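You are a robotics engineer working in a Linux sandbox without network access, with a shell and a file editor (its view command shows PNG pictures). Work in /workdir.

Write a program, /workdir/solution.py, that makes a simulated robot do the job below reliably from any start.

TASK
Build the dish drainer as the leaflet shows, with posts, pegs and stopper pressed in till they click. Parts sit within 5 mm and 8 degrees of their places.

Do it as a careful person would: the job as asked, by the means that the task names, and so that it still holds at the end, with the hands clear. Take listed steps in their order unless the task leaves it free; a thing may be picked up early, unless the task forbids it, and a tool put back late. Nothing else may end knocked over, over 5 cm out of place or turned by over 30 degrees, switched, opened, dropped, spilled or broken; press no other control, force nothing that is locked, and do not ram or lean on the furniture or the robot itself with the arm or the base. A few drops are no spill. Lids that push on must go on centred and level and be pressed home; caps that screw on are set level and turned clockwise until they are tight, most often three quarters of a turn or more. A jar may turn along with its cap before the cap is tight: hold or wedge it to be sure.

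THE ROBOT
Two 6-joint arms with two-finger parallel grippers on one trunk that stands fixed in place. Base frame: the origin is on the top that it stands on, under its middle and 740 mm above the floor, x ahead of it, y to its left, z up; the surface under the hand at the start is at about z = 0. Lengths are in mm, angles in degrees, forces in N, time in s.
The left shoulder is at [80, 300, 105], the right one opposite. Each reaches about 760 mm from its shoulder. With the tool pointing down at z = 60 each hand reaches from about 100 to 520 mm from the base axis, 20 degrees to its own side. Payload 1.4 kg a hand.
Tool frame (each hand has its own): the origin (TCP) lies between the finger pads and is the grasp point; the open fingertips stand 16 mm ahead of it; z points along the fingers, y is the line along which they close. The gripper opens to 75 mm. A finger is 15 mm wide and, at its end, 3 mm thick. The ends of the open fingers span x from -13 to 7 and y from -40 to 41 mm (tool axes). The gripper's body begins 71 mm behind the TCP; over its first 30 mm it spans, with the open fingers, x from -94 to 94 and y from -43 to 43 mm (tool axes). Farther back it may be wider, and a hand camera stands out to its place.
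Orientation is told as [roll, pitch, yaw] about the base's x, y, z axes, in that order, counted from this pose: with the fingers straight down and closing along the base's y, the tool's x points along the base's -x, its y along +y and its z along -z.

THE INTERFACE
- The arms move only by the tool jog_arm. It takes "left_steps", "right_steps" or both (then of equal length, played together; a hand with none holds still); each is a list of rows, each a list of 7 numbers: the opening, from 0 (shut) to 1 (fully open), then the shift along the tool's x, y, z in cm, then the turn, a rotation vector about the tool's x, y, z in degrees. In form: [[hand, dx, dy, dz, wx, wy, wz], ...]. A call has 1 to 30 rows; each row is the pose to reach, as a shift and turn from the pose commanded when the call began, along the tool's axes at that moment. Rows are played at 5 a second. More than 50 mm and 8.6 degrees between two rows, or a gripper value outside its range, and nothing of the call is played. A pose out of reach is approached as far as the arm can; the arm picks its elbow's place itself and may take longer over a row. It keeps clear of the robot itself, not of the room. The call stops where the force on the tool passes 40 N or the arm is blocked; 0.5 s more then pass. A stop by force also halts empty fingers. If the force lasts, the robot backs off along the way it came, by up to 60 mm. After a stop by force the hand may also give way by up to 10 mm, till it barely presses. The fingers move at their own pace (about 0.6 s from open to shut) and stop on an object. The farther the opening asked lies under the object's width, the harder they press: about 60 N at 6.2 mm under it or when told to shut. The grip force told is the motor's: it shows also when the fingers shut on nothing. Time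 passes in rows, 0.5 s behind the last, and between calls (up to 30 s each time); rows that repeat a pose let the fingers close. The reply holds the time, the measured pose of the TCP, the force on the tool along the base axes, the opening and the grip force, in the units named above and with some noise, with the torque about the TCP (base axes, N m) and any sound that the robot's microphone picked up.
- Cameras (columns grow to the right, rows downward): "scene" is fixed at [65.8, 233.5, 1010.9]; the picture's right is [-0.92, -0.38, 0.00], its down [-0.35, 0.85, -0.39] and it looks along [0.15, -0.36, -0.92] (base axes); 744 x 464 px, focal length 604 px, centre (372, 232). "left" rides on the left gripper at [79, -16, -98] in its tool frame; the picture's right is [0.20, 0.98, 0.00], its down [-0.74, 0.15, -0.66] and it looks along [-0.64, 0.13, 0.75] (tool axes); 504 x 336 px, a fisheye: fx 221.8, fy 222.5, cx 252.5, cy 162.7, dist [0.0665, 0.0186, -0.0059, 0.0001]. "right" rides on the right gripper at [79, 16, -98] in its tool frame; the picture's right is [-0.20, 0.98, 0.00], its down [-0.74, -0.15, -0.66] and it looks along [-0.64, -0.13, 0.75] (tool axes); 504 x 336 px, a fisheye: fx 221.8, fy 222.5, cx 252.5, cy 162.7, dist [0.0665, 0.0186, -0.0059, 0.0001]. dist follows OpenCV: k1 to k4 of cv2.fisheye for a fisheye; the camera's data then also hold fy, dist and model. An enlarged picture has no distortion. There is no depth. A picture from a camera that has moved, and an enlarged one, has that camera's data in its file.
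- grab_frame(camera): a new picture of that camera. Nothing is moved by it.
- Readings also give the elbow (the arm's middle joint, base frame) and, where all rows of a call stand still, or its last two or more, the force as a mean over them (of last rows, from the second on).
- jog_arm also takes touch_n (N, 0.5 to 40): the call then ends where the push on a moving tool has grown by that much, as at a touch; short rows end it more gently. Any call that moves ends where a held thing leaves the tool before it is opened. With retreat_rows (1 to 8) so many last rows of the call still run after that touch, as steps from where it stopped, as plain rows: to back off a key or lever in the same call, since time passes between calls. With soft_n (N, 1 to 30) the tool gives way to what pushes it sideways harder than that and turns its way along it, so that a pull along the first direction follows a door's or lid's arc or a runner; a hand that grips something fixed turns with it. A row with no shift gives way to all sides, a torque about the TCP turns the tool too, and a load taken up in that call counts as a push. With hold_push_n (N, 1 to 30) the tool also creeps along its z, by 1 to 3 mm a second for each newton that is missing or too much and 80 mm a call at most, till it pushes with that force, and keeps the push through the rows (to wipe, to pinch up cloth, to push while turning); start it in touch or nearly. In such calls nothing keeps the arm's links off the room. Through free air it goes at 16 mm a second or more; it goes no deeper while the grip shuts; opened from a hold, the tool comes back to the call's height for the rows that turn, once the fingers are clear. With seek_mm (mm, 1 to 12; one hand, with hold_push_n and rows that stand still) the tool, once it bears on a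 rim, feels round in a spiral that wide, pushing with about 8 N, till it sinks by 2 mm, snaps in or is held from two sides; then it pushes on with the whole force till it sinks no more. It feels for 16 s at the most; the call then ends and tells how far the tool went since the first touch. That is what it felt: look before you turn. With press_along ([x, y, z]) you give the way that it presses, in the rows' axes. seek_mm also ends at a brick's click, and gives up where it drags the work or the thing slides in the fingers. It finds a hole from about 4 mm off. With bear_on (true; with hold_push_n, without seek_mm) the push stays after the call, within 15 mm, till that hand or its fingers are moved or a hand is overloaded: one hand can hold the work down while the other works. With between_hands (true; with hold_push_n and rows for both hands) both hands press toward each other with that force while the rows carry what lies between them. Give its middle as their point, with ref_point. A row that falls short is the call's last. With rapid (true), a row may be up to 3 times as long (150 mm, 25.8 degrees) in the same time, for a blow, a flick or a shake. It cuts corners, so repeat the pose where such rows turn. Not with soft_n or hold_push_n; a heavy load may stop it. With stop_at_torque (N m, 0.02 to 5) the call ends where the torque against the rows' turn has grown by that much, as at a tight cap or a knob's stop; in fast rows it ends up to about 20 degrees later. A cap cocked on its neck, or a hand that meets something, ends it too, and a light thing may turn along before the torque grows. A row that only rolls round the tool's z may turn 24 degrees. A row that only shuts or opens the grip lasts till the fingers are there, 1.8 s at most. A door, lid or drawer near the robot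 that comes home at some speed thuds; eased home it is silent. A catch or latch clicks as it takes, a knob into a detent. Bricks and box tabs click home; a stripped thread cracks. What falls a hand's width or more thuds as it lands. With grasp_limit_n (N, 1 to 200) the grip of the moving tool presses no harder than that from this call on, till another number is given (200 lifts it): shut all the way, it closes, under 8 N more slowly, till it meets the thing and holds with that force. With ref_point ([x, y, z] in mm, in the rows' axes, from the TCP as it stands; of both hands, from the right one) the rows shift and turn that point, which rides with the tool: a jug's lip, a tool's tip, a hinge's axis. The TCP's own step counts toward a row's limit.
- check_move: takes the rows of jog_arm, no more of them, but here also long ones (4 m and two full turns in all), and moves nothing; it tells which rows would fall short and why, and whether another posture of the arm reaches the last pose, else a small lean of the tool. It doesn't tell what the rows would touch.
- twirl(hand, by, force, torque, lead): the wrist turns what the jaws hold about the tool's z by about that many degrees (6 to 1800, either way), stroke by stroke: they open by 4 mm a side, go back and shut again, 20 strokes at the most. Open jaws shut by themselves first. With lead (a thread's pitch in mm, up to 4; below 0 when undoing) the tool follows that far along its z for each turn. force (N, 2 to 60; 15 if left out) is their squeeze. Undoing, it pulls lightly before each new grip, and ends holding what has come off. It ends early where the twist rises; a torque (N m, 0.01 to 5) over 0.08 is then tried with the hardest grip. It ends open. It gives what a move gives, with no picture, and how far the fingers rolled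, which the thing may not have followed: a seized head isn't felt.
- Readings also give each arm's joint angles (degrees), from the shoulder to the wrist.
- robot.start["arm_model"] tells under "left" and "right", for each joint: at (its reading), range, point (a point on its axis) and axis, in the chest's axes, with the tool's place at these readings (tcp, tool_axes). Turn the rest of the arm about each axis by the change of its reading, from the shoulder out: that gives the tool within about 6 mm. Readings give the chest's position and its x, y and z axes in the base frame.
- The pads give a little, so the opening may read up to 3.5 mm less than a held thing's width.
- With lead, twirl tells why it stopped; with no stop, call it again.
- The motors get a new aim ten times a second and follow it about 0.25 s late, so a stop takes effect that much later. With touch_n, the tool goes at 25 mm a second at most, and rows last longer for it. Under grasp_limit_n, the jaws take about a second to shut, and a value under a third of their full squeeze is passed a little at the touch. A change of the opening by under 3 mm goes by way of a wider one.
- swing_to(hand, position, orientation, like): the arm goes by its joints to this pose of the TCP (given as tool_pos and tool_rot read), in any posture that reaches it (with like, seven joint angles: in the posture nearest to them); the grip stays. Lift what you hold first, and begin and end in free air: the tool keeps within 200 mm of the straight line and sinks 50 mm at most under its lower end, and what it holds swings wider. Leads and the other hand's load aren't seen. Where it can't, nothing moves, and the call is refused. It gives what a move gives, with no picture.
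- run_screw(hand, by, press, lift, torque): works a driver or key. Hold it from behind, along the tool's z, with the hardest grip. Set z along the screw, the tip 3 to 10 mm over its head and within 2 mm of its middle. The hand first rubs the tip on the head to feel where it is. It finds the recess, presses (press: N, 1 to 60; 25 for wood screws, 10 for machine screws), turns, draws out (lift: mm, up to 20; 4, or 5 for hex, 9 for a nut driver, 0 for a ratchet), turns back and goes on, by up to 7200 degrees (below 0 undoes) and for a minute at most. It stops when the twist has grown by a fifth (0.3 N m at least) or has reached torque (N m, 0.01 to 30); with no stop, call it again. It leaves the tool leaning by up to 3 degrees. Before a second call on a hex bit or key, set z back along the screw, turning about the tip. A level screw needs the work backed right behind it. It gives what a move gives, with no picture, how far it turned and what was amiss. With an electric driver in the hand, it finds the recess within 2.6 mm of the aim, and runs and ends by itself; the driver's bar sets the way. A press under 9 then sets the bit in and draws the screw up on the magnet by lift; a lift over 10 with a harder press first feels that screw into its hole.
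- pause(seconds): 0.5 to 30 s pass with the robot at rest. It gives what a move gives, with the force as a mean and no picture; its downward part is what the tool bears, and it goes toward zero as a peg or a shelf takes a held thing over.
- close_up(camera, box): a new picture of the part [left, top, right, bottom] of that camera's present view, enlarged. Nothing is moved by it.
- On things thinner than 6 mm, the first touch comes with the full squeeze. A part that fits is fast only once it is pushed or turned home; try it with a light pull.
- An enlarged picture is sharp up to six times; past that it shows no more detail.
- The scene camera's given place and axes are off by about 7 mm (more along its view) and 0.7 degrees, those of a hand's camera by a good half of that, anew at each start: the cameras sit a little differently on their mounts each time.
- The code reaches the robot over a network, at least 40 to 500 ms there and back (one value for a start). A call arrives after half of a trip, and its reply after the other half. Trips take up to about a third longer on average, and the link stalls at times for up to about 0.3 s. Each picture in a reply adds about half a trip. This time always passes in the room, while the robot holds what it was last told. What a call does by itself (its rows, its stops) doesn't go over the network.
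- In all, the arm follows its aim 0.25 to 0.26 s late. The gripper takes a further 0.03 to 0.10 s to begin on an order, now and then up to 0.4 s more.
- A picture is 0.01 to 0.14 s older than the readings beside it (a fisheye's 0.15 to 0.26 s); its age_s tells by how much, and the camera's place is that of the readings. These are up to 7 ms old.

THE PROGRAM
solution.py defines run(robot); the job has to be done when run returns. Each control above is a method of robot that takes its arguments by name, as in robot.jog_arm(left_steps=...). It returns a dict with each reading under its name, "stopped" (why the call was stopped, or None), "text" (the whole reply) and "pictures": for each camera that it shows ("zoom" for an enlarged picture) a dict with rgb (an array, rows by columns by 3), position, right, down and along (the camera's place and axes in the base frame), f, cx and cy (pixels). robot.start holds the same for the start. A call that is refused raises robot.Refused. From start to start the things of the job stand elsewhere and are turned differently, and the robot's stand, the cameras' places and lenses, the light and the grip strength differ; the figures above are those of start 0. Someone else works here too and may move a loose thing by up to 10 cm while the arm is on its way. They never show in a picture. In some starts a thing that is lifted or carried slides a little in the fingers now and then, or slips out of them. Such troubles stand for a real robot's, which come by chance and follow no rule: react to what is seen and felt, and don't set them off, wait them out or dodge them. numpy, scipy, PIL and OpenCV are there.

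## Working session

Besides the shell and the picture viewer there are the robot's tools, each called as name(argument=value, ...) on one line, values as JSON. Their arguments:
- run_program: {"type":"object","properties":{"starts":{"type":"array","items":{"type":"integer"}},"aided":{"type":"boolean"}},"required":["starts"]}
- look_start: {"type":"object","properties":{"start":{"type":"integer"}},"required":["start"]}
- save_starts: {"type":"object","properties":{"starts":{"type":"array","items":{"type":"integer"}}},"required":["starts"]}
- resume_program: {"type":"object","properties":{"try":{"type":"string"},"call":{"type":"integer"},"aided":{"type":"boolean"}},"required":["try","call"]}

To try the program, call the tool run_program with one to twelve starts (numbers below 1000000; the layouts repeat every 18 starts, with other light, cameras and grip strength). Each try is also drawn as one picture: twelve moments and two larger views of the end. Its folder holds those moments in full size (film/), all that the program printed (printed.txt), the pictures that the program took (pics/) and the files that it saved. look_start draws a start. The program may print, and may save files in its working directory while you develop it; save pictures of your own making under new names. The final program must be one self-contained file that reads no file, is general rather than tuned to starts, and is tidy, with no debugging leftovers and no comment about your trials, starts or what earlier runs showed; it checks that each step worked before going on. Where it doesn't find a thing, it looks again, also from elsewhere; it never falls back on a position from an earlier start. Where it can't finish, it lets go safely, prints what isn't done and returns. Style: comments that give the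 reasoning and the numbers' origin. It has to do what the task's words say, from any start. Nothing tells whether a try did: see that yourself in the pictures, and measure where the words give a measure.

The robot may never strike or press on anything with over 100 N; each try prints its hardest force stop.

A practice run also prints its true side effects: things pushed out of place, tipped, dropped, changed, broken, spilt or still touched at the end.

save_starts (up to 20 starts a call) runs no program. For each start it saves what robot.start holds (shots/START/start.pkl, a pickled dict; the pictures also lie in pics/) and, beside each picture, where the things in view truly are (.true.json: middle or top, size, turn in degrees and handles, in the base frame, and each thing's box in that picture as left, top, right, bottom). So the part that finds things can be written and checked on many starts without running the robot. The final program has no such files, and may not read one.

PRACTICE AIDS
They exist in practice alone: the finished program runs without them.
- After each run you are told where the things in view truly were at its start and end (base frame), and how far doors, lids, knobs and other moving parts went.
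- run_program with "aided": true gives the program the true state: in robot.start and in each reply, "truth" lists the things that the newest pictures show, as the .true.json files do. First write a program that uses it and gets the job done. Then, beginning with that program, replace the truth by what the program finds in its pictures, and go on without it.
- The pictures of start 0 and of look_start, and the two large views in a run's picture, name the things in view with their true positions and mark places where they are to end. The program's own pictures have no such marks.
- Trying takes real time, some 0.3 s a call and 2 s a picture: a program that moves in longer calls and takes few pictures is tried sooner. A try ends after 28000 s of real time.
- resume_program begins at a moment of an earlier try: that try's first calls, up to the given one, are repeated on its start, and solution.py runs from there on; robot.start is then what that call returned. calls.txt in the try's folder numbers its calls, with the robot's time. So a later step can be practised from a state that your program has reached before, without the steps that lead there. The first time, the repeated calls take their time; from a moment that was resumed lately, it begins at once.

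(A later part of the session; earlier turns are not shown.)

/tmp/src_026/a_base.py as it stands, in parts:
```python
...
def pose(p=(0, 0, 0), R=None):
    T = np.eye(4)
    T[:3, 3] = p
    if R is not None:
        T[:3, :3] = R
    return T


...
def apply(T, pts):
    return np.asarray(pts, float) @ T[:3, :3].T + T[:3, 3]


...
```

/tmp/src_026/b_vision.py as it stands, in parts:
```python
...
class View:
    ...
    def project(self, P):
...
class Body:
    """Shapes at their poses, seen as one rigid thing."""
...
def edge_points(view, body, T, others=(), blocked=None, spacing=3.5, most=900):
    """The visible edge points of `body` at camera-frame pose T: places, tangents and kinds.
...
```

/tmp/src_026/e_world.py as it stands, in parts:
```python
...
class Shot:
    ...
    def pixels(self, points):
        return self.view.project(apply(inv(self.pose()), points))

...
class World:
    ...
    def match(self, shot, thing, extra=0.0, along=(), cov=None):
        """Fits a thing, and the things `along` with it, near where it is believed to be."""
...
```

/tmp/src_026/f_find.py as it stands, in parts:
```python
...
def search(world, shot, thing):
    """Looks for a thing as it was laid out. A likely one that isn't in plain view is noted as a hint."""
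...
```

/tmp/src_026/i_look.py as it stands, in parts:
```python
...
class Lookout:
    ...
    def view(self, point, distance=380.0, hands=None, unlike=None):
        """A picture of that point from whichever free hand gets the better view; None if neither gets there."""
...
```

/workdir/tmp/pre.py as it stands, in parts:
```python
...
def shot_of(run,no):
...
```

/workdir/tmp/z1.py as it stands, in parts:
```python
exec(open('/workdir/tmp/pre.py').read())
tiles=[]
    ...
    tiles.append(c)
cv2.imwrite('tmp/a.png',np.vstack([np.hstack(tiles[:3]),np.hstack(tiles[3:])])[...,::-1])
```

View /workdir/runs/026_start57/st/fit0019.jpg

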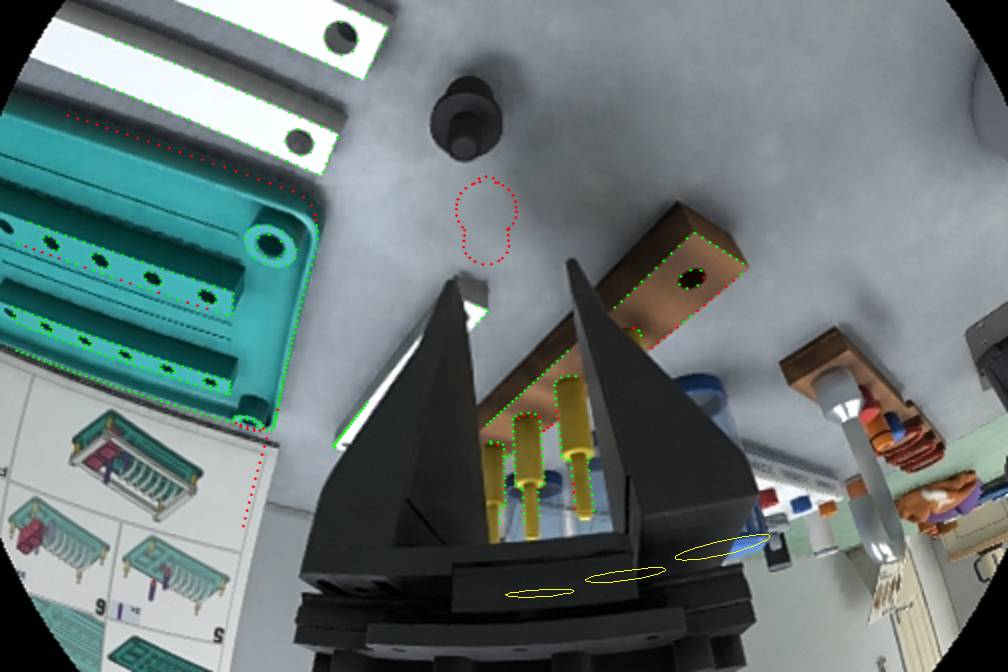

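```bash
cd /workdir && export OMP_NUM_THREADS=1 OPENBLAS_NUM_THREADS=1 && cat tmp/w9.py; python3 tmp/w9.py '026_*' | tail -20; cat tmp/y2.py; python3 tmp/y2.py '026_*' hoop | tail -3;  python3 tmp/y2.py '026_*' post | tail -3; python3 tmp/y2.py '026_*' cup | tail -50
```

```text
import glob,re,sys,collections
pat=sys.argv[1] if len(sys.argv)>1 else '02[2-4]_*'
tot=collections.Counter(); bad=collections.defaultdict(list)
for d in sorted(glob.glob('/workdir/runs/'+pat)):
    kind=None
    for l in open(d+'/log.txt'):
        m=re.search(r'PLAN (\w+( rail)?) ',l)
        if m: kind=m.group(1)
        m=re.search(r'\]  in (\[\[.*\]\]) (\[.*\]) (True|False)',l)
        if m:
            tot[kind]+=1
            if m.group(3)=='False': bad[kind].append((d[-6:].split('t')[-1],l.split()[0][1:],m.group(1),m.group(2)))
for k in tot:
    print(k,tot[k],len(bad[k]))
    for b in bad[k]: print('    ',*b)
     55 553 [[0.0, 2.7, 30.5], [0.0, 2.9, 29.5]] [-1.5 -0.2 -0.6]
     55 608 [[-0.4, 2.8, 30.2], [-0.4, 2.6, 29.8]] [-0.2 -0.4 -0.6]
     55 623 [[-0.5, 2.3, 30.5], [-0.5, 2.0, 30.2]] [ 0.1  0.  -0.1]
     55 641 [[-1.3, 2.4, 27.9], [-1.3, 2.9, 28.2]] [ 2.6  0.1 12.3]
     55 659 [[-2.8, 0.2, 17.2], [-2.6, 2.4, 29.8]] [4.1 1.7 5.1]
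     55 701 [[-0.4, -1.2, 24.7], [-0.4, -0.7, 24.4]] [ 1.2 -1.4  1.3]
     58 339 [[-0.9, -0.3, 28.5], [-0.9, 2.1, 30.1]] [-0.9  0.3 -0.1]
     58 355 [[0.3, 2.2, 30.0], [0.3, 2.0, 30.8]] [1.  0.9 1.7]
     58 372 [[1.8, 2.4, 30.8], [1.8, 1.5, 30.1]] [-0.2 -0.8  1.4]
     58 389 [[0.2, 1.9, 29.9], [0.2, 2.6, 31.0]] [-0.7  0.1  0.8]
     59 370 [[0.4, 1.4, 26.5], [0.8, 0.3, 10.3]] [-0.8 -1.1  5.2]
     59 394 [[-2.9, 0.4, 26.8], [-2.9, -1.5, 27.1]] [ 0.2 -0.4  0.3]
     59 415 [[-1.3, 1.7, 29.0], [-1.2, 3.1, 29.5]] [-0.8  0.8  0.6]
     59 436 [[-0.7, 2.2, 29.5], [-0.7, 1.7, 29.6]] [ 0.7 -0.1  0.4]
     59 462 [[-1.3, 2.0, 28.6], [-1.3, 3.3, 29.7]] [-0.7  0.8  1.3]
     59 481 [[-0.4, 1.7, 30.0], [0.4, -0.3, 8.4]] [ 0.  -0.3  4.7]
     59 498 [[-3.0, -1.8, 26.2], [-2.9, -0.1, 29.6]] [-0.1 -0.3 -0.7]
     59 519 [[-1.4, 2.1, 27.5], [-1.3, 3.0, 30.9]] [1.2 0.7 0.7]
short rail 25 1
     60 469 [[1.4, -2.7, 14.4], [2.4, 0.4, -3.3]] [4.1 0.5 8.7]
import glob,re,sys,pickle,json,collections
import numpy as np
np.set_printoptions(precision=1,suppress=True,linewidth=200)
acc=collections.defaultdict(list)
for d in sorted(glob.glob('/workdir/runs/'+sys.argv[1])):
    rec={r[0]:r for r in pickle.load(open(d+'/rec.pkl','rb'))}
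    kind=None
    for l in open(d+'/log.txt'):
        m=re.search(r'PLAN (\w+( rail)?) (\w+) (\S+) (\[.*?\]) (\[.*?\])',l)
        if m: kind=m.group(1); arm=m.group(3); lean=m.group(6)
        m=re.search(r'\[(\d+) \d+\]  tips (\[\[.*\]\]) (\S+)',l)
        if m: tips=np.array(json.loads(m.group(2))); n=int(m.group(1)); dbt=m.group(3)
        m=re.search(r'\[(\d+) \d+\]  pushed (\[\[.*\]\]) ',l)
        if m:
            p=np.array(json.loads(m.group(2))); k=int(m.group(1))
            a=rec[n-1][3]; b=rec[k][3]
            P=np.array(a[arm+'_tool_pos']); dp=np.array(b[arm+'_tool_pos'])-P
            r=P[:2]-[60,300 if arm=='left' else -300]; R=np.linalg.norm(r); r/=R
            rad,tan=dp[:2]@r,dp[1]*r[0]-dp[0]*r[1]
            ok=p[:,2].max()<(9 if kind!='cup' else 4)
            acc[kind,ok].append((rad,tan))
            if not ok and kind in sys.argv[2:]: print(d[-2:],n,kind,arm[0],lean.replace(' ','')[-12:],'R',int(R),'pre',tips.mean(0),dbt,'rad %.1f tan %.1f dz %.1f'%(rad,tan,dp[2]),'z',p[:,2].max(),np.array(b[arm+'_ft_force']))
for k in sorted(acc): print(k,len(acc[k]),np.mean(acc[k],0),np.std(acc[k],0))
('post', np.False_) 8 [ 0.1 -0.1] [0.6 0.3]
('post', np.True_) 48 [ 0.3 -0.3] [0.8 0.5]
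('stopper', np.True_) 11 [-0.1 -0.2] [0.7 0.6]
('post', np.False_) 8 [ 0.1 -0.1] [0.6 0.3]
('post', np.True_) 48 [ 0.3 -0.3] [0.8 0.5]
('stopper', np.True_) 11 [-0.1 -0.2] [0.7 0.6]
44 303 cup r 0.0.21-0.98] R 399 pre [-0.2 -0.4 14.8] 0.52 rad -0.3 tan -0.3 dz -3.9 z 10.8 [-4.3 -2.3  1.8]
44 342 cup r 0.0.21-0.98] R 351 pre [-0.7  0.2 14.9] 0.51 rad -0.9 tan -0.1 dz -4.0 z 10.7 [1.5 0.8 8.7]
44 356 cup r 0.0.21-0.98] R 351 pre [ 0.3 -0.8 16. ] 0.43 rad -0.9 tan 0.2 dz -4.9 z 10.9 [ 2.6  0.4 12.9]
44 365 cup r 0.0.21-0.98] R 351 pre [-0.2 -0.6 15.4] 0.43 rad -0.7 tan 0.7 dz -3.9 z 11.4 [1.4 0.4 8.5]
44 376 cup r 0.0.21-0.98] R 351 pre [-0.4 -0.2 15.8] 0.42 rad -1.2 tan 0.1 dz -4.8 z 11.3 [ 2.4  1.9 11.2]
44 395 cup r 0.0.21-0.98] R 350 pre [ 0.1 -0.6 15.9] 0.47 rad -1.2 tan 0.4 dz -5.0 z 10.5 [ 2.8  1.1 12.9]
46 301 cup r 0.0.21-0.98] R 390 pre [ 0.9 -1.2 14.8] 0.52 rad -0.9 tan -0.1 dz -3.2 z 11.1 [-4.9 -0.9  3.2]
46 335 cup r 0.210.-0.98] R 309 pre [ 0.2  0.5 16.1] 0.52 rad -0.8 tan 0.4 dz -8.0 z 8.3 [-0.6  0.   5.1]
48 305 cup r 0.410.-0.91] R 262 pre [ 0.3  1.3 15.7] 0.61 rad -1.0 tan -0.6 dz -4.8 z 10.9 [-0.6 -1.3 15.6]
50 316 cup r [0.0.-1.] R 411 pre [-1.3  0.9 15.9] 0.47 rad -1.9 tan -0.9 dz -4.7 z 11.2 [3.5 2.1 5.3]
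50 333 cup r [0.0.-1.] R 413 pre [ 0.8  0.5 15.5] 0.38 rad -1.8 tan -0.6 dz -3.9 z 11.9 [3.8 2.9 6.8]
50 358 cup r [0.0.-1.] R 360 pre [-0.4  0.2 16.5] 0.44 rad -1.4 tan 0.1 dz -5.1 z 11.6 [ 2.7  0.9 11.9]
50 374 cup r [0.0.-1.] R 359 pre [-0.1 -0.8 16.4] 0.38 rad -0.3 tan 0.3 dz -8.3 z 7.9 [3.6 1.7 8.5]
54 274 cup r 0.0.21-0.98] R 390 pre [-0.7 -0.5 16.9] 0.56 rad -0.9 tan 0.5 dz -5.6 z 11.2 [ 3.   0.  12.9]
54 311 cup r 0.0.21-0.98] R 322 pre [ 0.2 -0.8 16.2] 0.53 rad -0.8 tan 1.0 dz -4.2 z 11.9 [-0.6 -0.4  3.6]
54 321 cup r 0.0.21-0.98] R 323 pre [-0.4 -0.1 15.5] 0.37 rad -1.3 tan 0.3 dz -3.3 z 12.5 [ 1.5 -0.3  7. ]
54 330 cup r 0.0.21-0.98] R 322 pre [ 0.3 -0.2 15.1] 0.37 rad -0.8 tan 0.3 dz -2.7 z 12.3 [ 1.3 -0.3  8.6]
55 369 cup r 0.570.-0.82] R 391 pre [ 0.3  0.7 17.9] 0.55 rad -0.7 tan 0.1 dz -5.4 z 13.0 [ 2.7 -1.7 11.9]
57 265 cup r 0.210.-0.98] R 368 pre [-2.2 -0.9 15.1] 0.7 rad -0.8 tan 0.3 dz -3.7 z 11.9 [ 1.8 -2.1 12.5]
57 301 cup r 0.570.-0.82] R 289 pre [-0.2 -0.9 16.9] 0.59 rad 0.2 tan -1.2 dz -8.7 z 8.5 [ 0.   1.  10.2]
58 278 cup r 0.0.21-0.98] R 327 pre [ 0.   0.3 15.1] 0.51 rad -0.6 tan 0.2 dz -3.7 z 11.4 [-1.5 -1.2  5.2]
59 284 cup r 0.210.-0.98] R 261 pre [-0.2  0.7 15.1] 0.53 rad 0.7 tan 0.1 dz -11.0 z 4.8 [-0.1  0.1  0.9]
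60 288 cup r 0.410.-0.91] R 397 pre [-0.4 -0.9 15.5] 0.92 rad -0.7 tan -0.6 dz -4.0 z 11.2 [ 2.1  0.2 11.2]
60 305 cup r 0.0.21-0.98] R 340 pre [ 0.2  0.2 16.2] 0.56 rad -1.1 tan -0.3 dz -5.0 z 11.2 [ 1.9 -0.2  9.5]
60 319 cup r 0.0.21-0.98] R 340 pre [ 0.7 -0.2 16.4] 0.44 rad -1.2 tan 0.2 dz -4.3 z 11.9 [-1.8  0.1  3.8]
60 332 cup r 0.0.21-0.98] R 339 pre [-0.6 -0.8 15.9] 0.43 rad -0.7 tan -0.1 dz -4.2 z 11.9 [-0.2  0.3  6.1]
60 345 cup r 0.0.21-0.98] R 340 pre [-0.9 -0.3 14.3] 0.44 rad -1.0 tan -0.0 dz -2.4 z 12.1 [-0.5 -1.2  6.2]
('cup', np.False_) 27 [-0.8  0. ] [0.5 0.5]
('cup', np.True_) 17 [-0.6  0.1] [0.4 0.4]
('hoop', np.False_) 1 [ 0.2 -0.2] [0. 0.]
('hoop', np.True_) 72 [-0.4 -0. ] [0.5 0.5]
('peg', np.False_) 3 [-1.1  0.1] [0.4 0.2]
('peg', np.True_) 24 [ 0.  -0.1] [0.8 0.3]
('post', np.False_) 8 [ 0.1 -0.1] [0.6 0.3]
('post', np.True_) 48 [ 0.3 -0.3] [0.8 0.5]
('stopper', np.True_) 11 [-0.1 -0.2] [0.7 0.6]
```

```bash
cd /workdir && export OMP_NUM_THREADS=1 OPENBLAS_NUM_THREADS=1 && python3 tmp/y2.py '026_*' post peg | head -12; sed -n 1,449p src/b_vision.py | grep -n -E "^def |^class |    def " 
```

```text
43 173 post r 0.340.-0.94] R 425 pre [-0.7  1.  17.7] 0.89 rad -0.1 tan -0.5 dz -5.1 z 12.6 [-2.  -1.1  3.7]
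43 239 post l 0.340.-0.94] R 464 pre [-0.1 -1.  18.3] 0.98 rad 0.3 tan -0.2 dz -4.6 z 13.8 [-1.  -1.9 12.8]
44 272 peg l 0.470.-0.88] R 514 pre [-1.2  0.8 18.9] 0.67 rad -0.9 tan 0.1 dz -6.3 z 12.9 [ 0.9 -2.4  6.9]
45 216 post l 0.340.-0.94] R 453 pre [-1.1 -0.2 19.2] 0.89 rad -0.4 tan 0.3 dz -4.7 z 14.0 [-0.2 -1.4 13.3]
46 230 post l 0.340.-0.94] R 344 pre [ 0.3 -0.1 18. ] 1.0 rad 0.3 tan -0.2 dz -2.3 z 15.9 [-0.9  0.4  7.8]
48 215 post l 0.340.-0.94] R 352 pre [-0.1 -0.4 17.5] 0.81 rad -0.6 tan -0.3 dz -5.3 z 12.3 [ 0.3 -0.7 11.5]
50 228 post l 0.340.-0.94] R 338 pre [-1.2  0.  17.5] 0.72 rad -0.2 tan 0.2 dz -5.5 z 12.2 [ 0.8 -0.1 11.2]
50 280 peg l 0.340.-0.94] R 505 pre [-0.6  0.4 17.4] 0.66 rad -1.6 tan -0.0 dz -5.5 z 12.6 [ 3.2 -3.5  8.9]
54 206 post l 0.340.-0.94] R 375 pre [-1.  -0.9 17.1] 0.98 rad 1.6 tan 0.1 dz -6.9 z 10.2 [ 0.  -0.1  2.5]
55 268 post l 0.340.-0.94] R 389 pre [ 0.4  0.6 18.6] 0.78 rad -0.3 tan -0.1 dz -5.3 z 13.5 [-0.7  0.4 13.2]
60 258 peg r 0.340.-0.94] R 302 pre [-0.7  0.4 16.9] 0.97 rad -0.7 tan 0.4 dz -4.3 z 12.3 [ 1.1 -1.  11. ]
('cup', np.False_) 27 [-0.8  0. ] [0.5 0.5]
5:def soft(x, lo, hi):
10:class View:
13:    def __init__(self, pic, gain=None):
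28:    def placed(pic):
33:    def grey_of(img):
47:    def project(self, P):
56:    def rays(self, uv):
66:    def inside(self, uv, margin=3):
73:    def colour(self, name):
80:def colour_score(c, name):
126:def look_up(img, uv):
135:def ring(r, z, n=32, at=(0, 0)):
140:def oblong(hx, hy, z, corner=0.0, at=(0, 0)):
150:def turned(*profile):
155:def block(hx, hy, z0, z1, at=(0, 0)):
159:def along_loop(loop, step):
170:class Shape:
176:    def __init__(self, colour, pieces, faces=(), outline=True, low=False, up=2):
181:class Body:
184:    def __init__(self, *members):
188:def outline_of(piece, T):
200:def silhouettes(view, shape, S):
214:def edge_points(view, body, T, others=(), blocked=None, spacing=3.5, most=900):
244:    def id_at(offset):
261:def edge_pixels(view, T, X, tan):
268:def nudged(T, x):
273:def twist(A, B):
279:def adjoint(T):
288:def spread(shift, turn):
293:def moved_to(cov, T):
298:def pixel_rates(view, T, X):
305:def find_edges(view, uv, normal, kind, reach):
343:def outbid(uv, normal, offset):
355:class Fit:
361:    def __init__(self, T, info=None, pull=None, share=0.0, count=0, total=0):
366:    def shows(self, least=0.45):
369:    def denies(self):
374:def refine(view, body, T, prior, cov, others=(), blocked=None, reaches=(6, 4, 2.5, 2, 2)):
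400:def guesses(view, body, prior, cov, others=(), blocked=None, keep=4):
439:def locate(view, body, prior, cov, others=(), blocked=None):
```

```bash
cd /workdir && sed -n 73,124p src/b_vision.py; sed -n 214,449p src/b_vision.py; bash tmp/lg.sh 026_start46 220 245 see
```

```text
    def colour(self, name):
        """How much each pixel looks like that material, 0 to 1."""
        if name not in self.maps:
            self.maps[name] = colour_score(self.img, name).astype(np.float32)
        return self.maps[name]


def colour_score(c, name):
    r, g, b = c[..., 0], c[..., 1], c[..., 2]
    top = np.maximum(np.maximum(r, g), b) + 0.05
    low = np.minimum(np.minimum(r, g), b)
    if name == 'teal':
        return soft((np.minimum(g, b) - r) / top, 0.12, 0.25) * soft((b - g) / top, 0.2, 0.1)
    if name == 'yellow':
        return soft((np.minimum(r, g) - b) / top, 0.25, 0.42) * soft((r - g) / top, 0.3, 0.2)
    if name == 'purple':
        return soft((b - g) / top, 0.18, 0.35) * soft((r - g) / top, 0.03, 0.12) * soft((b - r) / top, 0.0, 0.1)
    if name == 'pink':
        return soft((r - g) / top, 0.15, 0.32) * soft((b - g) / top, 0.0, 0.07) * soft((r - b) / top, 0.0, 0.1)
    if name == 'wood':
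        return (soft((r - b) / top, 0.15, 0.3) * soft((g - b) / top, 0.0, 0.07)
                * soft((r - g) / top, 0.1, 0.2) * soft((r - g) / top, 0.6, 0.5))
    if name == 'blue':
        return soft((b - r) / top, 0.35, 0.5) * soft((b - g) / top, 0.15, 0.25) * soft((g - r) / top, 0.05, 0.15)
    if name == 'paper':
        return soft(low, 0.5, 0.9) * soft((r - b) / top, 0.0, 0.05) * soft((r - b) / top, 0.3, 0.2)
    if name == 'white':
        return soft(low, 0.6, 1.1) * soft(1 - low / top, 0.35, 0.2)
    if name == 'pale':  # white in the hand's shadow
        return soft(low, 0.45, 0.8) * soft(1 - low / top, 0.35, 0.2)
    if name == 'grey':  # white in deep shadow, tinged by the tray
        return soft(low, 0.2, 0.35) * soft(1 - low / top, 0.5, 0.35)
    if name == 'dim':  # white in the darkness between the fingers
        return soft(low, 0.1, 0.2) * soft(1 - low / top, 0.6, 0.45)
    if name == 'tinged':  # a coloured part near the tray, which it mirrors
        return soft((g - r) / top, 0.38, 0.2)
    if name == 'black':
        return soft(top, 0.8, 0.55) * soft(top - low, 0.3, 0.2)
    raise ValueError(name)


# For each kind of edge: the material on its inner side, and the mix of r, g, b that is larger
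# there than outside. A linear mix puts the steepest point of a blurred edge at the true edge.
# Any other kind is the outline of that material: a change of colour, with none of it outside.
EDGE_KINDS = {
    'teal top': ('teal', (0.4, 0.4, 0.4)), 'pink top': ('pink', (0.3, 0.5, 0.4)),
    'wood': ('wood', (1.5, 0.0, -1.5)), 'white': ('pale', (0.5, 0.1, 0.4)),
    'white on teal': ('grey', (2.0, -0.55, -0.5)), 'black': ('black', (-0.33, -0.33, -0.33)),
    'paper': ('paper', (1.5, 0.5, -1.5)), 'teal': ('teal', (-1.0, 0.5, 0.5)), 'bore': ('dim', (0.4, 0.4, 0.4)),
    **{colour + ' on teal': (colour, None) for colour in ('pink', 'purple', 'yellow')},
}

def edge_points(view, body, T, others=(), blocked=None, spacing=3.5, most=900):
    """The visible edge points of `body` at camera-frame pose T: places, tangents and kinds.

    All pieces, also those of `others` (colour, silhouettes), are painted far to near to tell what is hidden.
    """
    layers = [(s.colour, silhouettes(view, s, T @ L)) for s, L in body.members] + list(others)
    X, tan, kind, owner, sharp = [], [], [], [], []
    for k, (shape, L) in enumerate(body.members):
        eye = inv(T @ L)[:3, 3]
        loops = [(loop, shape.colour, False) for _, loop, _ in layers[k][1] if shape.outline]
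        loops += [(loop[::-1], name, True) for loop, name in shape.faces if (eye - loop[0])[shape.up] > 5]
        for loop, name, is_face in loops:
            p, t = along_loop(loop, spacing * max(np.linalg.norm(eye), 60.0) / view.f[0])
            X.append(apply(L, p))
            tan.append(t @ L[:3, :3].T)
            kind += [name] * len(p)
            owner += [k + 1] * len(p)
            sharp += [is_face] * len(p)
    if not X:
        return np.zeros((0, 3)), np.zeros((0, 3)), np.array([], str)
    ids = np.zeros((view.h, view.w), np.uint8)
    paint = [(far, k + 1, uv) for k, (_, pieces) in enumerate(layers) for far, _, uv in pieces]
    for _, k, uv in sorted(paint, key=lambda item: -item[0]):
        cv2.fillPoly(ids, [uv], k, shift=4)
    if blocked is not None:
        ids[blocked] = 255
    X, tan, kind, owner, sharp = np.vstack(X), np.vstack(tan), np.array(kind), np.array(owner), np.array(sharp)
    uv, normal = edge_pixels(view, T, X, tan)
    ok = view.inside(uv) & (apply(T, X)[:, 2] > 5)

    def id_at(offset):
        px = np.round(uv + offset * normal).astype(int)
        return ids[np.clip(px[:, 1], 0, view.h - 1), np.clip(px[:, 0], 0, view.w - 1)]

    inner, outer = id_at(-1.5), id_at(2.2)
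    colours = np.array([''] + [colour for colour, _ in layers] + [''] * (255 - len(layers)))
    ok &= (inner == owner) & (outer != 255)
    ok &= np.where(sharp, (outer == owner) | (outer == 0) | (colours[outer] == 'teal'),
                   colours[outer] != colours[owner])
    on_tray = np.isin(kind, ('white', 'pink', 'purple', 'yellow')) & (colours[outer] == 'teal')
    kind = np.where(on_tray, np.char.add(kind, ' on teal'), kind)
    keep = np.flatnonzero(ok)
    if len(keep) > most:
        keep = keep[np.linspace(0, len(keep) - 1, most).astype(int)]
    return X[keep], tan[keep], kind[keep]


def edge_pixels(view, T, X, tan):
    """Pixels and outward normals; loops run clockwise in the picture, so outward is to the left."""
    uv = view.project(apply(T, X))
    d = unit(view.project(apply(T, X + 0.2 * tan)) - uv)
    return uv, np.stack([d[:, 1], -d[:, 0]], 1)


def nudged(T, x):
    """T after a shift x[:3] and a turn x[3:] along its own axes."""
    return T @ pose(x[:3], rot(x[3:]))


def twist(A, B):
    """The nudge that takes A to B."""
    D = inv(A) @ B
    return np.r_[D[:3, 3], rotvec(D)]


def adjoint(T):
    """Maps a small motion along the axes of T's own frame to the frame that T is given in."""
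    R, p = T[:3, :3], T[:3, 3]
    A = np.zeros((6, 6))
    A[:3, :3] = A[3:, 3:] = R
    A[:3, 3:] = np.cross(p, R.T).T
    return A


def spread(shift, turn):
    """Covariance of a pose that is unsure by `shift` (mm) and `turn` (degrees)."""
    return np.diag(np.r_[np.broadcast_to(shift, 3), np.radians(np.broadcast_to(turn, 3))] ** 2)


def moved_to(cov, T):
    """A covariance along the axes of T's own frame, for the frame that T is given in."""
    return adjoint(T) @ cov @ adjoint(T).T


def pixel_rates(view, T, X):
    """How each point's pixel moves with a nudge of T: points by 2 by 6."""
    uv = view.project(apply(T, X))
    steps = np.diag([0.01] * 3 + [1e-4] * 3)
    return np.stack([(view.project(apply(nudged(T, s), X)) - uv) / s.sum() for s in steps], -1)


def find_edges(view, uv, normal, kind, reach):
    """Along each normal, the offset to the best edge of its kind, and that edge's strength."""
    s = np.arange(-reach - 2.5, reach + 2.51, 0.5)
    line = uv[:, None] + s[None, :, None] * normal[:, None]
    side = np.stack([-normal[:, 1], normal[:, 0]], 1)[:, None]
    light = sum(look_up(view.light, line + k * side) for k in (-0.8, 0, 0.8)) / 3
    c = light ** (1 / 2.2)
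    slope = np.zeros((len(uv), len(s) - 8))
    right = np.zeros_like(slope)
    for name in set(kind):
        m = kind == name
        colour, mix = EDGE_KINDS.get(name, (name, None))
        drop = light[m][:, 3:-5] - light[m][:, 5:-3]
        score = colour_score(c[m], colour)
        if mix is None:  # dark channels count for more, as they do in the picture's values
            usual = c[m].mean(1, keepdims=True) + 0.15
            scale = (usual.max(-1, keepdims=True) / usual) ** 1.2
            # A round part darkens towards its outline, so a change along its own colour counts for less.
            own = unit((light[m] * score[..., None] ** 2).sum(1, keepdims=True) * scale)
            slope[m] = np.linalg.norm(drop * scale - 0.5 * (drop * scale * own).sum(-1, keepdims=True) * own, axis=-1)
            # The part may mirror the tray, or the tray may shine: one of the two scores tells them apart.
            scores = [score] + ([colour_score(c[m], 'tinged')] if name.endswith('on teal') else [])
            right[m] = np.max([np.maximum(v[:, :-8], v[:, 1:-7]) * (1 - np.minimum(v[:, 8:], v[:, 7:-1])) for v in scores], 0)
        else:
            slope[m] = drop @ np.array(mix, np.float32)
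            right[m] = np.maximum(score[:, :-8], score[:, 1:-7])
        if name == 'teal top':  # beyond it lies more of the tray or a hole
            right[m] *= np.maximum(score, soft(c[m].max(-1), 0.45, 0.3))[:, 8:]
    s = s[4:-4]
    peak = (slope[:, 1:-1] >= slope[:, :-2]) & (slope[:, 1:-1] > slope[:, 2:])
    power = np.where(peak, slope[:, 1:-1], 0) * right[:, 1:-1] / (2.2 * c.max(-1)[:, 5:-5] ** 1.2 + 0.05)
    best = np.argmax(np.sqrt(np.maximum(power, 0)) * np.exp(-0.5 * (s[1:-1] / reach) ** 2), 1)
    rows = np.arange(len(uv))
    a, b, d = (slope[rows, best + k] for k in range(3))
    offset = s[best + 1] + 0.25 * (a - d) / np.minimum(a - 2 * b + d, -1e-6)
    return np.clip(offset, -reach, reach), power[rows, best]


def outbid(uv, normal, offset):
    """Which points have found an edge that lies nearer to another edge of the model.

    A rail's side is as white as its top or as grey as the table, so of its two edges often only one shows.
    """
    i, j = np.nonzero((cdist(uv + offset[:, None] * normal, uv) < np.hypot(offset, 2.5)[:, None]) & (normal @ normal.T > 0.9))
    apart = ((uv[j] - uv[i]) * normal[i]).sum(1)
    lost = np.zeros(len(uv), bool)
    lost[i[(np.abs(apart) > 0.5) & (np.abs(offset[i] - apart) < np.abs(offset[i]))]] = True
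    return lost


class Fit:
    """A body's pose in the camera's frame, and the share and count of its `total` edge points that matched.

    `info` and `pull` are what the picture alone tells: curvature and slope of its log-likelihood at T.
    """

    def __init__(self, T, info=None, pull=None, share=0.0, count=0, total=0):
        self.T, self.info, self.pull = T, info, pull
        self.share, self.count, self.total = share, count, total
        self.surprise = 0.0  # the squared number of standard deviations from the expected pose

    def shows(self, least=0.45):
        return self.share > least and self.count >= 10

    def denies(self):
        """Enough of the body should be in sight, and it isn't."""
        return self.share < 0.3 and self.total >= 20


def refine(view, body, T, prior, cov, others=(), blocked=None, reaches=(6, 4, 2.5, 2, 2)):
    """Pulls the model's edges onto the picture's, held by the prior pose and its covariance."""
    hold = np.linalg.inv(cov + 1e-12 * np.eye(6))
    px = max(view.f[0] / 450, 1.0) if view.dist is None else 1.0
    for k, reach in enumerate(reaches):
        if k % 2 == 0:
            X, tan, kind = edge_points(view, body, T, others, blocked)
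        if len(X) < 8:
            return Fit(T)
        uv, normal = edge_pixels(view, T, X, tan)
        offset, power = find_edges(view, uv, normal, kind, reach * px)
        J = np.einsum('ni,nij->nj', normal, pixel_rates(view, T, X))
        spare = outbid(uv, normal, offset) & (power > 0.03) & np.char.startswith(kind, 'white')
        trust = soft(power, 0.015, 0.07) * ~spare
        back, x = twist(T, prior), np.zeros(6)
        for scale in (0.6, 0.35, 0.22):
            miss = offset - J @ x
            # Neighbouring points share their errors, so each counts as 0.7 px of noise.
            w = trust / (1 + (miss / (scale * reach * px)) ** 2) ** 2 / (0.7 * px) ** 2
            info = J.T @ (J * w[:, None])
            x = np.linalg.solve(info + hold, J.T @ (w * offset) + hold @ back)
        T = nudged(T, x)
    hit = ((np.abs(offset - J @ x) < 0.9 * px) & (trust > 0.3))[~spare]
    return Fit(T, info, J.T @ (w * (offset - J @ x)), float(hit.mean()), int(hit.sum()), len(hit))


def guesses(view, body, prior, cov, others=(), blocked=None, keep=4):
    """Likely poses: random draws from the prior, scored on blurred edges and drawn again more narrowly."""
    X, tan, kind = edge_points(view, body, prior, others, blocked, most=260)
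    if len(X) < 8:
        return []
    rng = np.random.default_rng(1)
    uv, normal = edge_pixels(view, prior, X, tan)
    J = pixel_rates(view, prior, X)
    root = np.linalg.cholesky(cov + 1e-12 * np.eye(6))
    moves = J @ root
    metric = np.einsum('nij,nik->jk', moves, moves) / len(X)
    sizes, axes = np.linalg.eigh(metric)
    z, width = rng.normal(size=(1500, 6)) * 1.2, math.sqrt(sizes[-1])
    if width < 1.5:  # within the reach of a plain refinement
        return []
    seen = np.ones((view.h, view.w), np.float32) if blocked is None else (~blocked).astype(np.float32)
    for blur in np.geomspace(max(width / 3.5, 1.5), 1.2, 3):
        at = uv + (z @ moves.reshape(-1, 6).T).reshape(len(z), -1, 2)
        score = -0.004 * len(X) * (z ** 2).sum(1)
        for name in set(kind):
            m = kind == name
            colour, mix = EDGE_KINDS.get(name, (name, None))
            level = 0.5 * view.colour(colour) if mix is None or name in ('teal', 'wood') else view.img @ np.float32(mix)
            level = cv2.GaussianBlur(level, (0, 0), blur)
            there = cv2.GaussianBlur(view.colour(colour) * seen, (0, 0), blur)
            step = blur * normal[m]
            drop = look_up(level, at[:, m] - step) - look_up(level, at[:, m] + step)
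            score += (np.tanh(drop / 0.15) * look_up(there, at[:, m] - step) * view.inside(at[:, m], 0)).sum(1)
        ranked, best = z[np.argsort(-score)[:300]], []
        while len(ranked) and len(best) < 12:
            best.append(ranked[0])
            d = ranked - ranked[0]
            ranked = ranked[np.einsum('ni,ij,nj->n', d, metric, d) > (2 * blur) ** 2]
        jitter = axes * np.minimum(0.7, 0.8 * blur / np.sqrt(np.maximum(sizes, 1e-9)))
        z = np.repeat(best, 80, 0)
        z += rng.normal(size=z.shape) @ jitter.T * (np.arange(len(z)) % 80 > 0)[:, None]
    return [nudged(prior, root @ b) for b in best[:keep]]


def locate(view, body, prior, cov, others=(), blocked=None):
    """The best fit of a body near its prior pose."""
    hold = np.linalg.inv(cov + 1e-12 * np.eye(6))
    fits = [refine(view, body, T, prior, cov, others, blocked)
            for T in [prior] + guesses(view, body, prior, cov, others, blocked)]
    for fit in fits:
        x = twist(prior, fit.T)
        fit.surprise = x @ hold @ x
    # Beyond a hundred, more edge points are no more proof: they share their errors.
    weight = 100 / max(100, *(fit.total for fit in fits))
    return max(fits, key=lambda fit: weight * fit.count * (0.5 + fit.share) - 0.7 * fit.surprise)
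[220 813] PLAN post left 0.2 [ 0.  0. 44.] [ 0.34  0.   -0.94] [500.67 203.64   6.9 ] [ 0. -0.  1.] 18 
[221 814]  near 1.7 20.9
[223 821]   see left holder 0.85 173 [ 0.49 -0.44 -0.19  0.11  0.01  0.02] [457.18 202.42   0.03] True
[223 821]   see left post 0.77 40 [-0.02 -0.16 -0.17 -0.09 -0.24 -0.  ] [501.17 203.     6.8 ] True
[223 821]  pre [-1.35 -0.71  0.18  0.1  -0.08  0.19]
[224 826]  at [-0.67 -0.13 -1.41 -0.13 -0.21 -0.11] [-3.5  0.9  0.9]
[225 828]  shut 14.6 [ 0.28  0.74 -1.83 -0.12 -0.2  -0.12] [-4.3  0.8  0.6]
[226 830]  put cost [0.]
[226 830]  near 2.8 14.0
[228 840]   see left tray 0.62 186 [ 2.2   1.09  2.4   0.3  -0.29 -0.06] [405.16 -75.63   0.29] True
[228 841]   see left post 0.65 26 [ 1.66 -0.01  1.44  0.06 -0.31  0.01] [320.18  66.7   35.18] True
[228 841]  tips [[-0.4, 0.6, 27.4]] 1.04
[229 845]  aim  [[0.7, -0.2, 18.3]]
[230 847]   see left tray 0.65 200 [ 0.81 -0.47  0.4   0.06 -0.1  -0.02] [404.79 -75.86   0.29] True
[230 847]  tips [[0.3, -0.1, 18.0]] 1.0
[231 853]   text {'hold_push_n': 5, 'press_along': [0.3240493551243049, -0.02218406288957368, 0.945780039331151]} | 
[231 853]  pushed [[1.0, 0.4, 15.9]] [-0.9  0.4  7.8] False
[231 853]  in [[1.0, 0.4, 15.9]] [-0.9  0.4  7.8] False
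[234 860]   see left tray 0.61 190 [ 0.33  3.05  0.64  0.05 -0.21 -0.  ] [407.33 -75.82   0.28] True
[234 860]   see left post 0.72 29 [ 0.67 -0.08 -0.43 -0.3  -0.23  0.  ] [323.08  63.18  44.51] True
[234 860]  tips [[2.5, -1.4, 37.0]] 0.91
[237 869]   see right tray 0.7 497 [-1.79 -2.97  2.41  0.26  0.36 -0.13] [404.63 -76.35   0.27] True
[237 869]   see right rack 0.99 71 [ 1.47 -1.92  1.48 -0.08 -0.18 -0.09] [ 472.92 -349.7    -0.12] True
[237 869]   see right long rail 1.0 150 [-0.39 -0.67 -0.22 -0.01  0.04 -0.08] [226.48 -56.4    0.1 ] True
[237 869]   see right long rail 1.0 148 [-0.18 -0.07 -0.04  0.02  0.02 -0.01] [270.41 -61.44  -0.06] True
[237 869]   see right short rail 1.0 28 [ 0.03  0.04  0.12  0.01  0.   -0.  ] [359.55 282.82   0.07] True
[238 873]   see right tray 0.67 262 [ 0.16  0.01 -0.1   0.02 -0.14  0.01] [403.23 -75.08  -0.06] True
[238 873]   see right post 1.0 45 [ 2.77  0.84 -1.71  0.32  0.05 -0.04] [322.74  62.87  43.16] True
[238 873]  aside [[5.6, -0.4, 35.5]] 0.4 True
[239 877]  aim  [[-1.1, 0.0, 16.9]]
[240 879]   see left tray 0.52 148 [0.59 1.97 0.72 0.08 0.2  0.1 ] [403.24 -75.06  -0.04] True
[240 880]  tips [[-2.2, -0.8, 15.9]] 0.45
[241 884]  aim  [[-0.4, 0.2, 18.4]]
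[242 886]   see left tray 0.52 154 [0.33 0.9  0.4  0.04 0.03 0.08] [403.24 -75.09  -0.05] True
[242 887]  tips [[-1.2, -0.1, 18.1]] 0.46
[243 892]   text {'hold_push_n': 5, 'press_along': [0.31918652079536625, -0.021236032316007184, 0.9474539544875111]} | heard: snap
[243 892]  pushed [[-1.2, -0.6, -1.1]] [-0.4  0.  12.7] True
[243 892]  in [[-1.2, -0.6, -1.1]] [-0.4  0.  12.7] True
```

```bash
cd /workdir && cat > tmp/w11.py <<'E'
import glob,re,sys,collections
import numpy as np
acc=collections.defaultdict(list)
for pat in sys.argv[1:]:
  for d in sorted(glob.glob('/workdir/runs/'+pat)):
    kind=None
    for l in open(d+'/log.txt'):
        m=re.search(r'PLAN (\w+( rail)?) (\w+)',l)
        if m: kind=m.group(1); first=True; doubt=None; aside=False; aimed=False
        m=re.search(r'\]  (tips|above) (\[\[.*\]\]) (\S+)',l)
        if m and not aimed and not aside: doubt=float(m.group(3))
        if ']  aside' in l: aside=True
        if ']  aim' in l: aimed=True
        m=re.search(r'\]  in (\[\[.*\]\]) (\[.*\]) (True|False)',l)
        if m and first:
            first=False; acc[kind].append((doubt,aside,m.group(3)=='True'))
for k,v in acc.items():
    v=np.array(v,float)
    print(k,len(v),'aside',int(v[:,1].sum()),'fail w/ aside',int(((v[:,1]==1)&(v[:,2]==0)).sum()),[(lo,int(((v[:,0]>=lo)&(v[:,0]<hi)&(v[:,1]==0)).sum()),int(((v[:,0]>=lo)&(v[:,0]<hi)&(v[:,1]==0)&(v[:,2]==0)).sum())) for lo,hi in ((0,.6),(.6,.7),(.7,.8),(.8,.9),(.9,1),(1,1.4))])
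E
python3 tmp/w11.py '026_*'; python3 tmp/w11.py '024_*' '025_*'
```

```text
stopper 11 aside 0 fail w/ aside 0 [(0, 0, 0), (0.6, 2, 0), (0.7, 5, 0), (0.8, 3, 0), (0.9, 1, 0), (1, 0, 0)]
hoop 72 aside 11 fail w/ aside 0 [(0, 10, 1), (0.6, 19, 0), (0.7, 25, 0), (0.8, 4, 0), (0.9, 3, 0), (1, 0, 0)]
post 48 aside 0 fail w/ aside 0 [(0, 1, 0), (0.6, 2, 0), (0.7, 4, 1), (0.8, 7, 2), (0.9, 15, 2), (1, 19, 3)]
peg 24 aside 0 fail w/ aside 0 [(0, 0, 0), (0.6, 2, 1), (0.7, 1, 1), (0.8, 2, 0), (0.9, 12, 1), (1, 7, 0)]
cup 24 aside 1 fail w/ aside 0 [(0, 16, 10), (0.6, 3, 1), (0.7, 3, 1), (0.8, 0, 0), (0.9, 1, 0), (1, 0, 0)]
long rail 27 aside 2 fail w/ aside 1 [(0, 9, 1), (0.6, 13, 7), (0.7, 1, 0), (0.8, 2, 0), (0.9, 0, 0), (1, 0, 0)]
short rail 24 aside 3 fail w/ aside 0 [(0, 2, 0), (0.6, 2, 0), (0.7, 7, 0), (0.8, 3, 1), (0.9, 5, 0), (1, 2, 0)]
stopper 23 aside 1 fail w/ aside 0 [(0, 0, 0), (0.6, 7, 0), (0.7, 6, 0), (0.8, 7, 0), (0.9, 2, 0), (1, 0, 0)]
hoop 135 aside 16 fail w/ aside 0 [(0, 1, 0), (0.6, 34, 1), (0.7, 63, 2), (0.8, 14, 2), (0.9, 7, 1), (1, 0, 0)]
post 91 aside 6 fail w/ aside 1 [(0, 0, 0), (0.6, 9, 0), (0.7, 17, 0), (0.8, 5, 0), (0.9, 28, 0), (1, 26, 0)]
peg 43 aside 4 fail w/ aside 1 [(0, 1, 0), (0.6, 0, 0), (0.7, 0, 0), (0.8, 14, 1), (0.9, 12, 2), (1, 12, 0)]
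cup 39 aside 0 fail w/ aside 0 [(0, 16, 7), (0.6, 15, 4), (0.7, 5, 3), (0.8, 0, 0), (0.9, 2, 2), (1, 1, 1)]
long rail 32 aside 2 fail w/ aside 1 [(0, 9, 3), (0.6, 12, 1), (0.7, 3, 1), (0.8, 2, 0), (0.9, 1, 0), (1, 3, 2)]
short rail 28 aside 1 fail w/ aside 0 [(0, 2, 0), (0.6, 4, 0), (0.7, 5, 0), (0.8, 3, 0), (0.9, 6, 0), (1, 7, 1)]
```

```bash
cd /workdir && diff -r /tmp/src_025 /tmp/src_026 | grep -v "^[0-9]" | cut -c1-200 | head -150; diff /tmp/src_024/b_vision.py /tmp/src_025/b_vision.py | cut -c1-200; ls runs | grep -E "^02[456]" | tr '\n' ' '
```

```text
diff -r /tmp/src_025/g_plan.py /tmp/src_026/g_plan.py
<         columns.append((hand[..., 2] - hand[..., 3]).min(1) + 1.5)  # fingertips may graze the table
---
>         # Fingertips may graze the table; the big parts stay well above it.
>         columns.append((balls[:, 2] - balls[:, 3] + np.where(balls[:, 3] < 15, 1.5, -6)).reshape(len(q), -1).min(1))
>     def pinches_more(self, world):
>         """Whether the fingertips would also shut on something beside the part, such as a wall of the tray."""
>         half = self.opening(world) / 2
>         between = carried(self.at(), [(0, y, 13, 0.5) for y in np.linspace(-half, half, 40)])
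>         return any(solid_gaps(between, placed(t.kind, t.pose())).min() < 0 for t in world.known() if t is not self.part)
> 
<     best, options = None, grasps(part.kind)
---
>     plans, options = [], grasps(part.kind)
<             k = int(total.argmin())
<             if np.isfinite(total[k]) and (best is None or total[k] < best.cost):
<                 best = Plan(float(total[k]), part, arm, options[k], turns[k])
<     return best
---
>             plans += [Plan(float(total[k]), part, arm, options[k], turns[k]) for k in np.flatnonzero(np.isfinite(total))]
>     return next((plan for plan in sorted(plans, key=lambda plan: plan.cost) if not plan.pinches_more(world)), None)
<             gaps = room.gaps(q[:, ok].reshape(-1, 6), arm.opening + 14, arm.load())[:, :-1].reshape(2, len(ok), -1).min((0, 2))
---
>             gaps = room.gaps(q[:, ok].reshape(-1, 6), arm.opening + 14, arm.load()).reshape(2, len(ok), -1).min(0)
>             gaps = np.where(gaps[:, -1] > 1, gaps[:, :-1].min(1), 0)
diff -r /tmp/src_025/h_hand.py /tmp/src_026/h_hand.py
<     def push(self, force, rows, rub=0.0, **options):
---
>     def push(self, force, rows, **options):
<         poses = [pose(rub * min(k / rows + 0.3, 1) * (k < rows - 3) * rz(45 * k)[0]) @ self.command for k in range(rows)]
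<         self.play(poses, hold_push_n=force, press_along=along.tolist(), **options)
---
>         self.play([self.command] * rows, hold_push_n=force, press_along=along.tolist(), **options)
diff -r /tmp/src_025/j_job.py /tmp/src_026/j_job.py
>         self.clicks = hand.clicks
> 
>     def clicked(self):
>         return self.hand.clicks > self.clicks
<         hand, clicks, plugged = self.hand, self.hand.clicks, self.kind in PLUGGED
---
>         hand, plugged = self.hand, self.kind in PLUGGED
<             return hand.clicks > clicks if plugged else self.height() < 4
---
>             return self.clicked() if plugged else self.height() < 4
<         if feel and on_rim() and self.kind != 'cup':  # a cup would twist in the fingers
---
>         if self.kind == 'cup' and not home():  # it hangs on a corner; a wider search would twist it in the fingers
>             hand.push(6, 10, seek_mm=2)
>             log(' sought', np.round(self.misses(), 1).tolist(), hand.force(), home())  # dbg
>         elif feel and on_rim():
<         for _ in range(2):  # dbg
<             if self.kind == 'cup' and not home():  # dbg
<                 if self.seat[1, 3] > 0: hand.push(4, 24, rub=6.0)  # dbg
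<                 else: hand.push(6, 10, seek_mm=2)  # dbg
<                 log(' rubbed' if self.seat[1, 3] > 0 else ' sought', np.round(self.misses(), 1).tolist(), hand.force(), home())  # dbg
>     def back_out(self):
>         """Lifts the part for another try; tells whether it came free. A plug that doesn't is fast, click or no click."""
>         self.hand.anchor()
>         height = self.depth + HOVER - min(self.misses()[:, 2].min(), self.depth - 6)
>         return self.job.lift(self.hand, height, doubtful=self.kind in PLUGGED and self.height() < 6)
> 
>         proven = self.kind in PLUGGED and self.clicked()
<         hand.line(self.arm.pose() @ pose((0, 0, -back)), rest=0 if self.kind in PLUGGED else 4)
---
>         hand.line(self.arm.pose() @ pose((0, 0, -back)), rest=0 if proven else 4)
<         if self.kind not in PLUGGED:  # a click is proof enough
---
>         if not proven:
<             if home:
---
>             if home or not self.back_out():
<             hand.anchor()
<             hand.line(raised(self.arm.pose(), self.depth + HOVER - min(self.misses()[:, 2].min(), self.depth - 6)))
>     def lift(self, hand, height, doubtful, rest=4):
>         """Raises the held part; tells whether it came free. If the tray comes along, both are set down again."""
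>         there, tray = hand.arm.pose(), self.world.tray
>         hand.line(raised(there, height), rest=4 if doubtful else rest)
>         if doubtful and self.observe_loose(self.look(hand.name), tray, 0.4).denies():
>             log(' STUCK')  # dbg
>             hand.line(there, rest=0)
>             tray.loosen(3 * NUDGED)
>             return False
>         return True
> 
<         lift = lift_of(part)
---
>         height, on_tray = lift_of(part), part.astray and (np.abs((inv(self.world.tray.pose()) @ part.pose())[:2, 3]) < 170).all()
<         else:
<             hand.line(raised(arm.pose(), lift), rest=0)
---
>         elif not self.lift(hand, height, on_tray, rest=0):
>             hand.let_go()
>             part.lose()
>             raise Trouble('the %s is caught in the tray' % part.kind)
<         tried, failures = [], 0  # failures counts those with the part in the hand
---
>         tried, troubles, failures = [], [], 0  # failures counts those with the part in the hand
<                 if isinstance(why, DeadEnd):
---
>                 troubles.append(str(why))
>                 if isinstance(why, DeadEnd) or troubles.count(str(why)) == 4:
<         """Looks from above whether the parts that sit loosely are still in their seats."""
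<         world = self.world
<         shot = self.view(apply(world.tray.pose(), (0, 0, 50)), 340.0)
<         if shot and self.observe_loose(shot, world.tray).shows():
<             for part in world.standing_in(world.tray):
<                 if part.kind not in PLUGGED and self.observe(shot, part, least=0.4).denies():
<                     part.lose()
---
>         """Looks whether the parts that sit loosely are still in their seats; in case of doubt, also from another side."""
>         world, eye = self.world, None
>         doubted = [part for part in world.standing_in(world.tray) if part.kind not in PLUGGED]
>         for _ in range(2):
>             shot = self.view(apply(world.tray.pose(), (0, 0, 50)), 340.0, unlike=eye)
>             if not shot or not self.observe_loose(shot, world.tray, 0.4).shows(0.4):
>                 return
>             fits = [self.observe(shot, part, least=0.4) for part in doubted]
>             doubted = [part for part, fit in zip(doubted, fits) if (fit.denies() if eye is None else not fit.shows(0.4))]
>             if not doubted:
>                 return
>             eye = shot.pose()[:3, 3]
>         for part in doubted:
>             part.lose()
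104a105,106
>     if name == 'dim':  # white in the darkness between the fingers
>         return soft(low, 0.1, 0.2) * soft(1 - low / top, 0.6, 0.45)
119c121,122
<     'paper': ('paper', (1.5, 0.5, -1.5)), 'teal': ('teal', (-1.0, 0.5, 0.5)),
---
>     'paper': ('paper', (1.5, 0.5, -1.5)), 'teal': ('teal', (-1.0, 0.5, 0.5)), 'bore': ('dim', (0.4, 0.4, 0.4)),
>     **{colour + ' on teal': (colour, None) for colour in ('pink', 'purple', 'yellow')},
250,251c253,254
<     kind = np.where((kind == 'white') & (colours[outer] == 'teal'), 'white on teal', kind)
<     kind = np.where(np.isin(kind, ('pink', 'purple', 'yellow')) & (colours[outer] == 'teal'), 'tinged', kind)
---
>     on_tray = np.isin(kind, ('white', 'pink', 'purple', 'yellow')) & (colours[outer] == 'teal')
>     kind = np.where(on_tray, np.char.add(kind, ' on teal'), kind)
316d318
<         right[m] = np.maximum(score[:, :-8], score[:, 1:-7])
319,320c321,327
<             slope[m] = np.linalg.norm(drop * (usual.max(-1, keepdims=True) / usual) ** 1.2, axis=-1)
<             right[m] *= 1 - np.minimum(score[:, 8:], score[:, 7:-1])
---
>             scale = (usual.max(-1, keepdims=True) / usual) ** 1.2
>             # A round part darkens towards its outline, so a change along its own colour counts for less.
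>             own = unit((light[m] * score[..., None] ** 2).sum(1, keepdims=True) * scale)
>             slope[m] = np.linalg.norm(drop * scale - 0.5 * (drop * scale * own).sum(-1, keepdims=True) * own, axis=-1)
>             # The part may mirror the tray, or the tray may shine: one of the two scores tells them apart.
>             scores = [score] + ([colour_score(c[m], 'tinged')] if name.endswith('on teal') else [])
>             right[m] = np.max([np.maximum(v[:, :-8], v[:, 1:-7]) * (1 - np.minimum(v[:, 8:], v[:, 7:-1])) for v in scores], 0)
322a330
>             right[m] = np.maximum(score[:, :-8], score[:, 1:-7])
334a343,354
> def outbid(uv, normal, offset):
>     """Which points have found an edge that lies nearer to another edge of the model.
> 
>     A rail's side is as white as its top or as grey as the table, so of its two edges often only one shows.
>     """
>     i, j = np.nonzero((cdist(uv + offset[:, None] * normal, uv) < np.hypot(offset, 2.5)[:, None]) & (normal @ normal.T > 0.9))
>     apart = ((uv[j] - uv[i]) * normal[i]).sum(1)
>     lost = np.zeros(len(uv), bool)
>     lost[i[(np.abs(apart) > 0.5) & (np.abs(offset[i] - apart) < np.abs(offset[i]))]] = True
>     return lost
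> 
> 
366c386,387
<         trust = soft(power, 0.015, 0.07)
---
>         spare = outbid(uv, normal, offset) & (power > 0.03) & np.char.startswith(kind, 'white')
>         trust = soft(power, 0.015, 0.07) * ~spare
375c396
<     hit = (np.abs(offset - J @ x) < 0.9 * px) & (trust > 0.3)
---
>     hit = ((np.abs(offset - J @ x) < 0.9 * px) & (trust > 0.3))[~spare]
024_start26 024_start27 024_start29 024_start31 024_start32 024_start33 024_start34 024_start35 024_start37 024_start38 024_start39 024_start42 025_start100 025_start101 025_start102 025_start103 025_start104 025_start105 025_start106 025_start107 025_start108 025_start109 025_start110 025_start111 026_start43 026_start44 026_start45 026_start46 026_start48 026_start50 026_start54 026_start55 026_start57 026_start58 026_start59 026_start60 
```

```bash
cd /workdir && export OMP_NUM_THREADS=1 OPENBLAS_NUM_THREADS=1 && cat > tmp/z2.py <<'E'
exec(open('/workdir/tmp/pre.py').read())
import re
tiles=[]
for run,no in (('026_start46',228),('026_start43',237),('026_start45',214),('026_start48',213),('026_start50',226),('026_start55',266)):
    fs=sorted(int(f[-8:-4]) for f in glob.glob('/workdir/runs/%s/st/shot*.pkl'%run))
    no=max(n for n in fs if n<=no)
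    w,s=shot_of(run,no)
    part=s.arm.held
    fit=w.match(s,part)
    p=part.pose()[:3,3]+[0,0,18]
    u,v=s.pixels(p)
    img=(np.clip(s.view.img,0,1)*200).astype(np.uint8)
    c=cv2.getRectSubPix(img,(81,81),(float(u),float(v)))
    c=cv2.resize(c,(486,486),interpolation=cv2.INTER_CUBIC)
    X,tan,kind=edge_points(s.view,Body((part.shape,np.eye(4))) if 0 else Body(part.shape),fit.T,(),s.blocked)
    for q in s.view.project(apply(fit.T,X)):
        cv2.circle(c,tuple(int(x) for x in (q-[u,v])*6+243),1,(255,0,0),-1)
    cv2.putText(c,'%s %d %.2f %d'%(run[-2:],no,fit.share,fit.count),(5,20),0,0.6,(255,255,255),1)
    tiles.append(c)
cv2.imwrite('tmp/a.png',np.vstack([np.hstack(tiles[:3]),np.hstack(tiles[3:])])[...,::-1])
E
python3 tmp/z2.py && echo ok; sed -n 181,187p src/b_vision.py
```

```text
ok
class Body:
    """Shapes at their poses, seen as one rigid thing."""

    def __init__(self, *members):
        self.members = [(m, np.eye(4)) if isinstance(m, Shape) else m for m in members]
```

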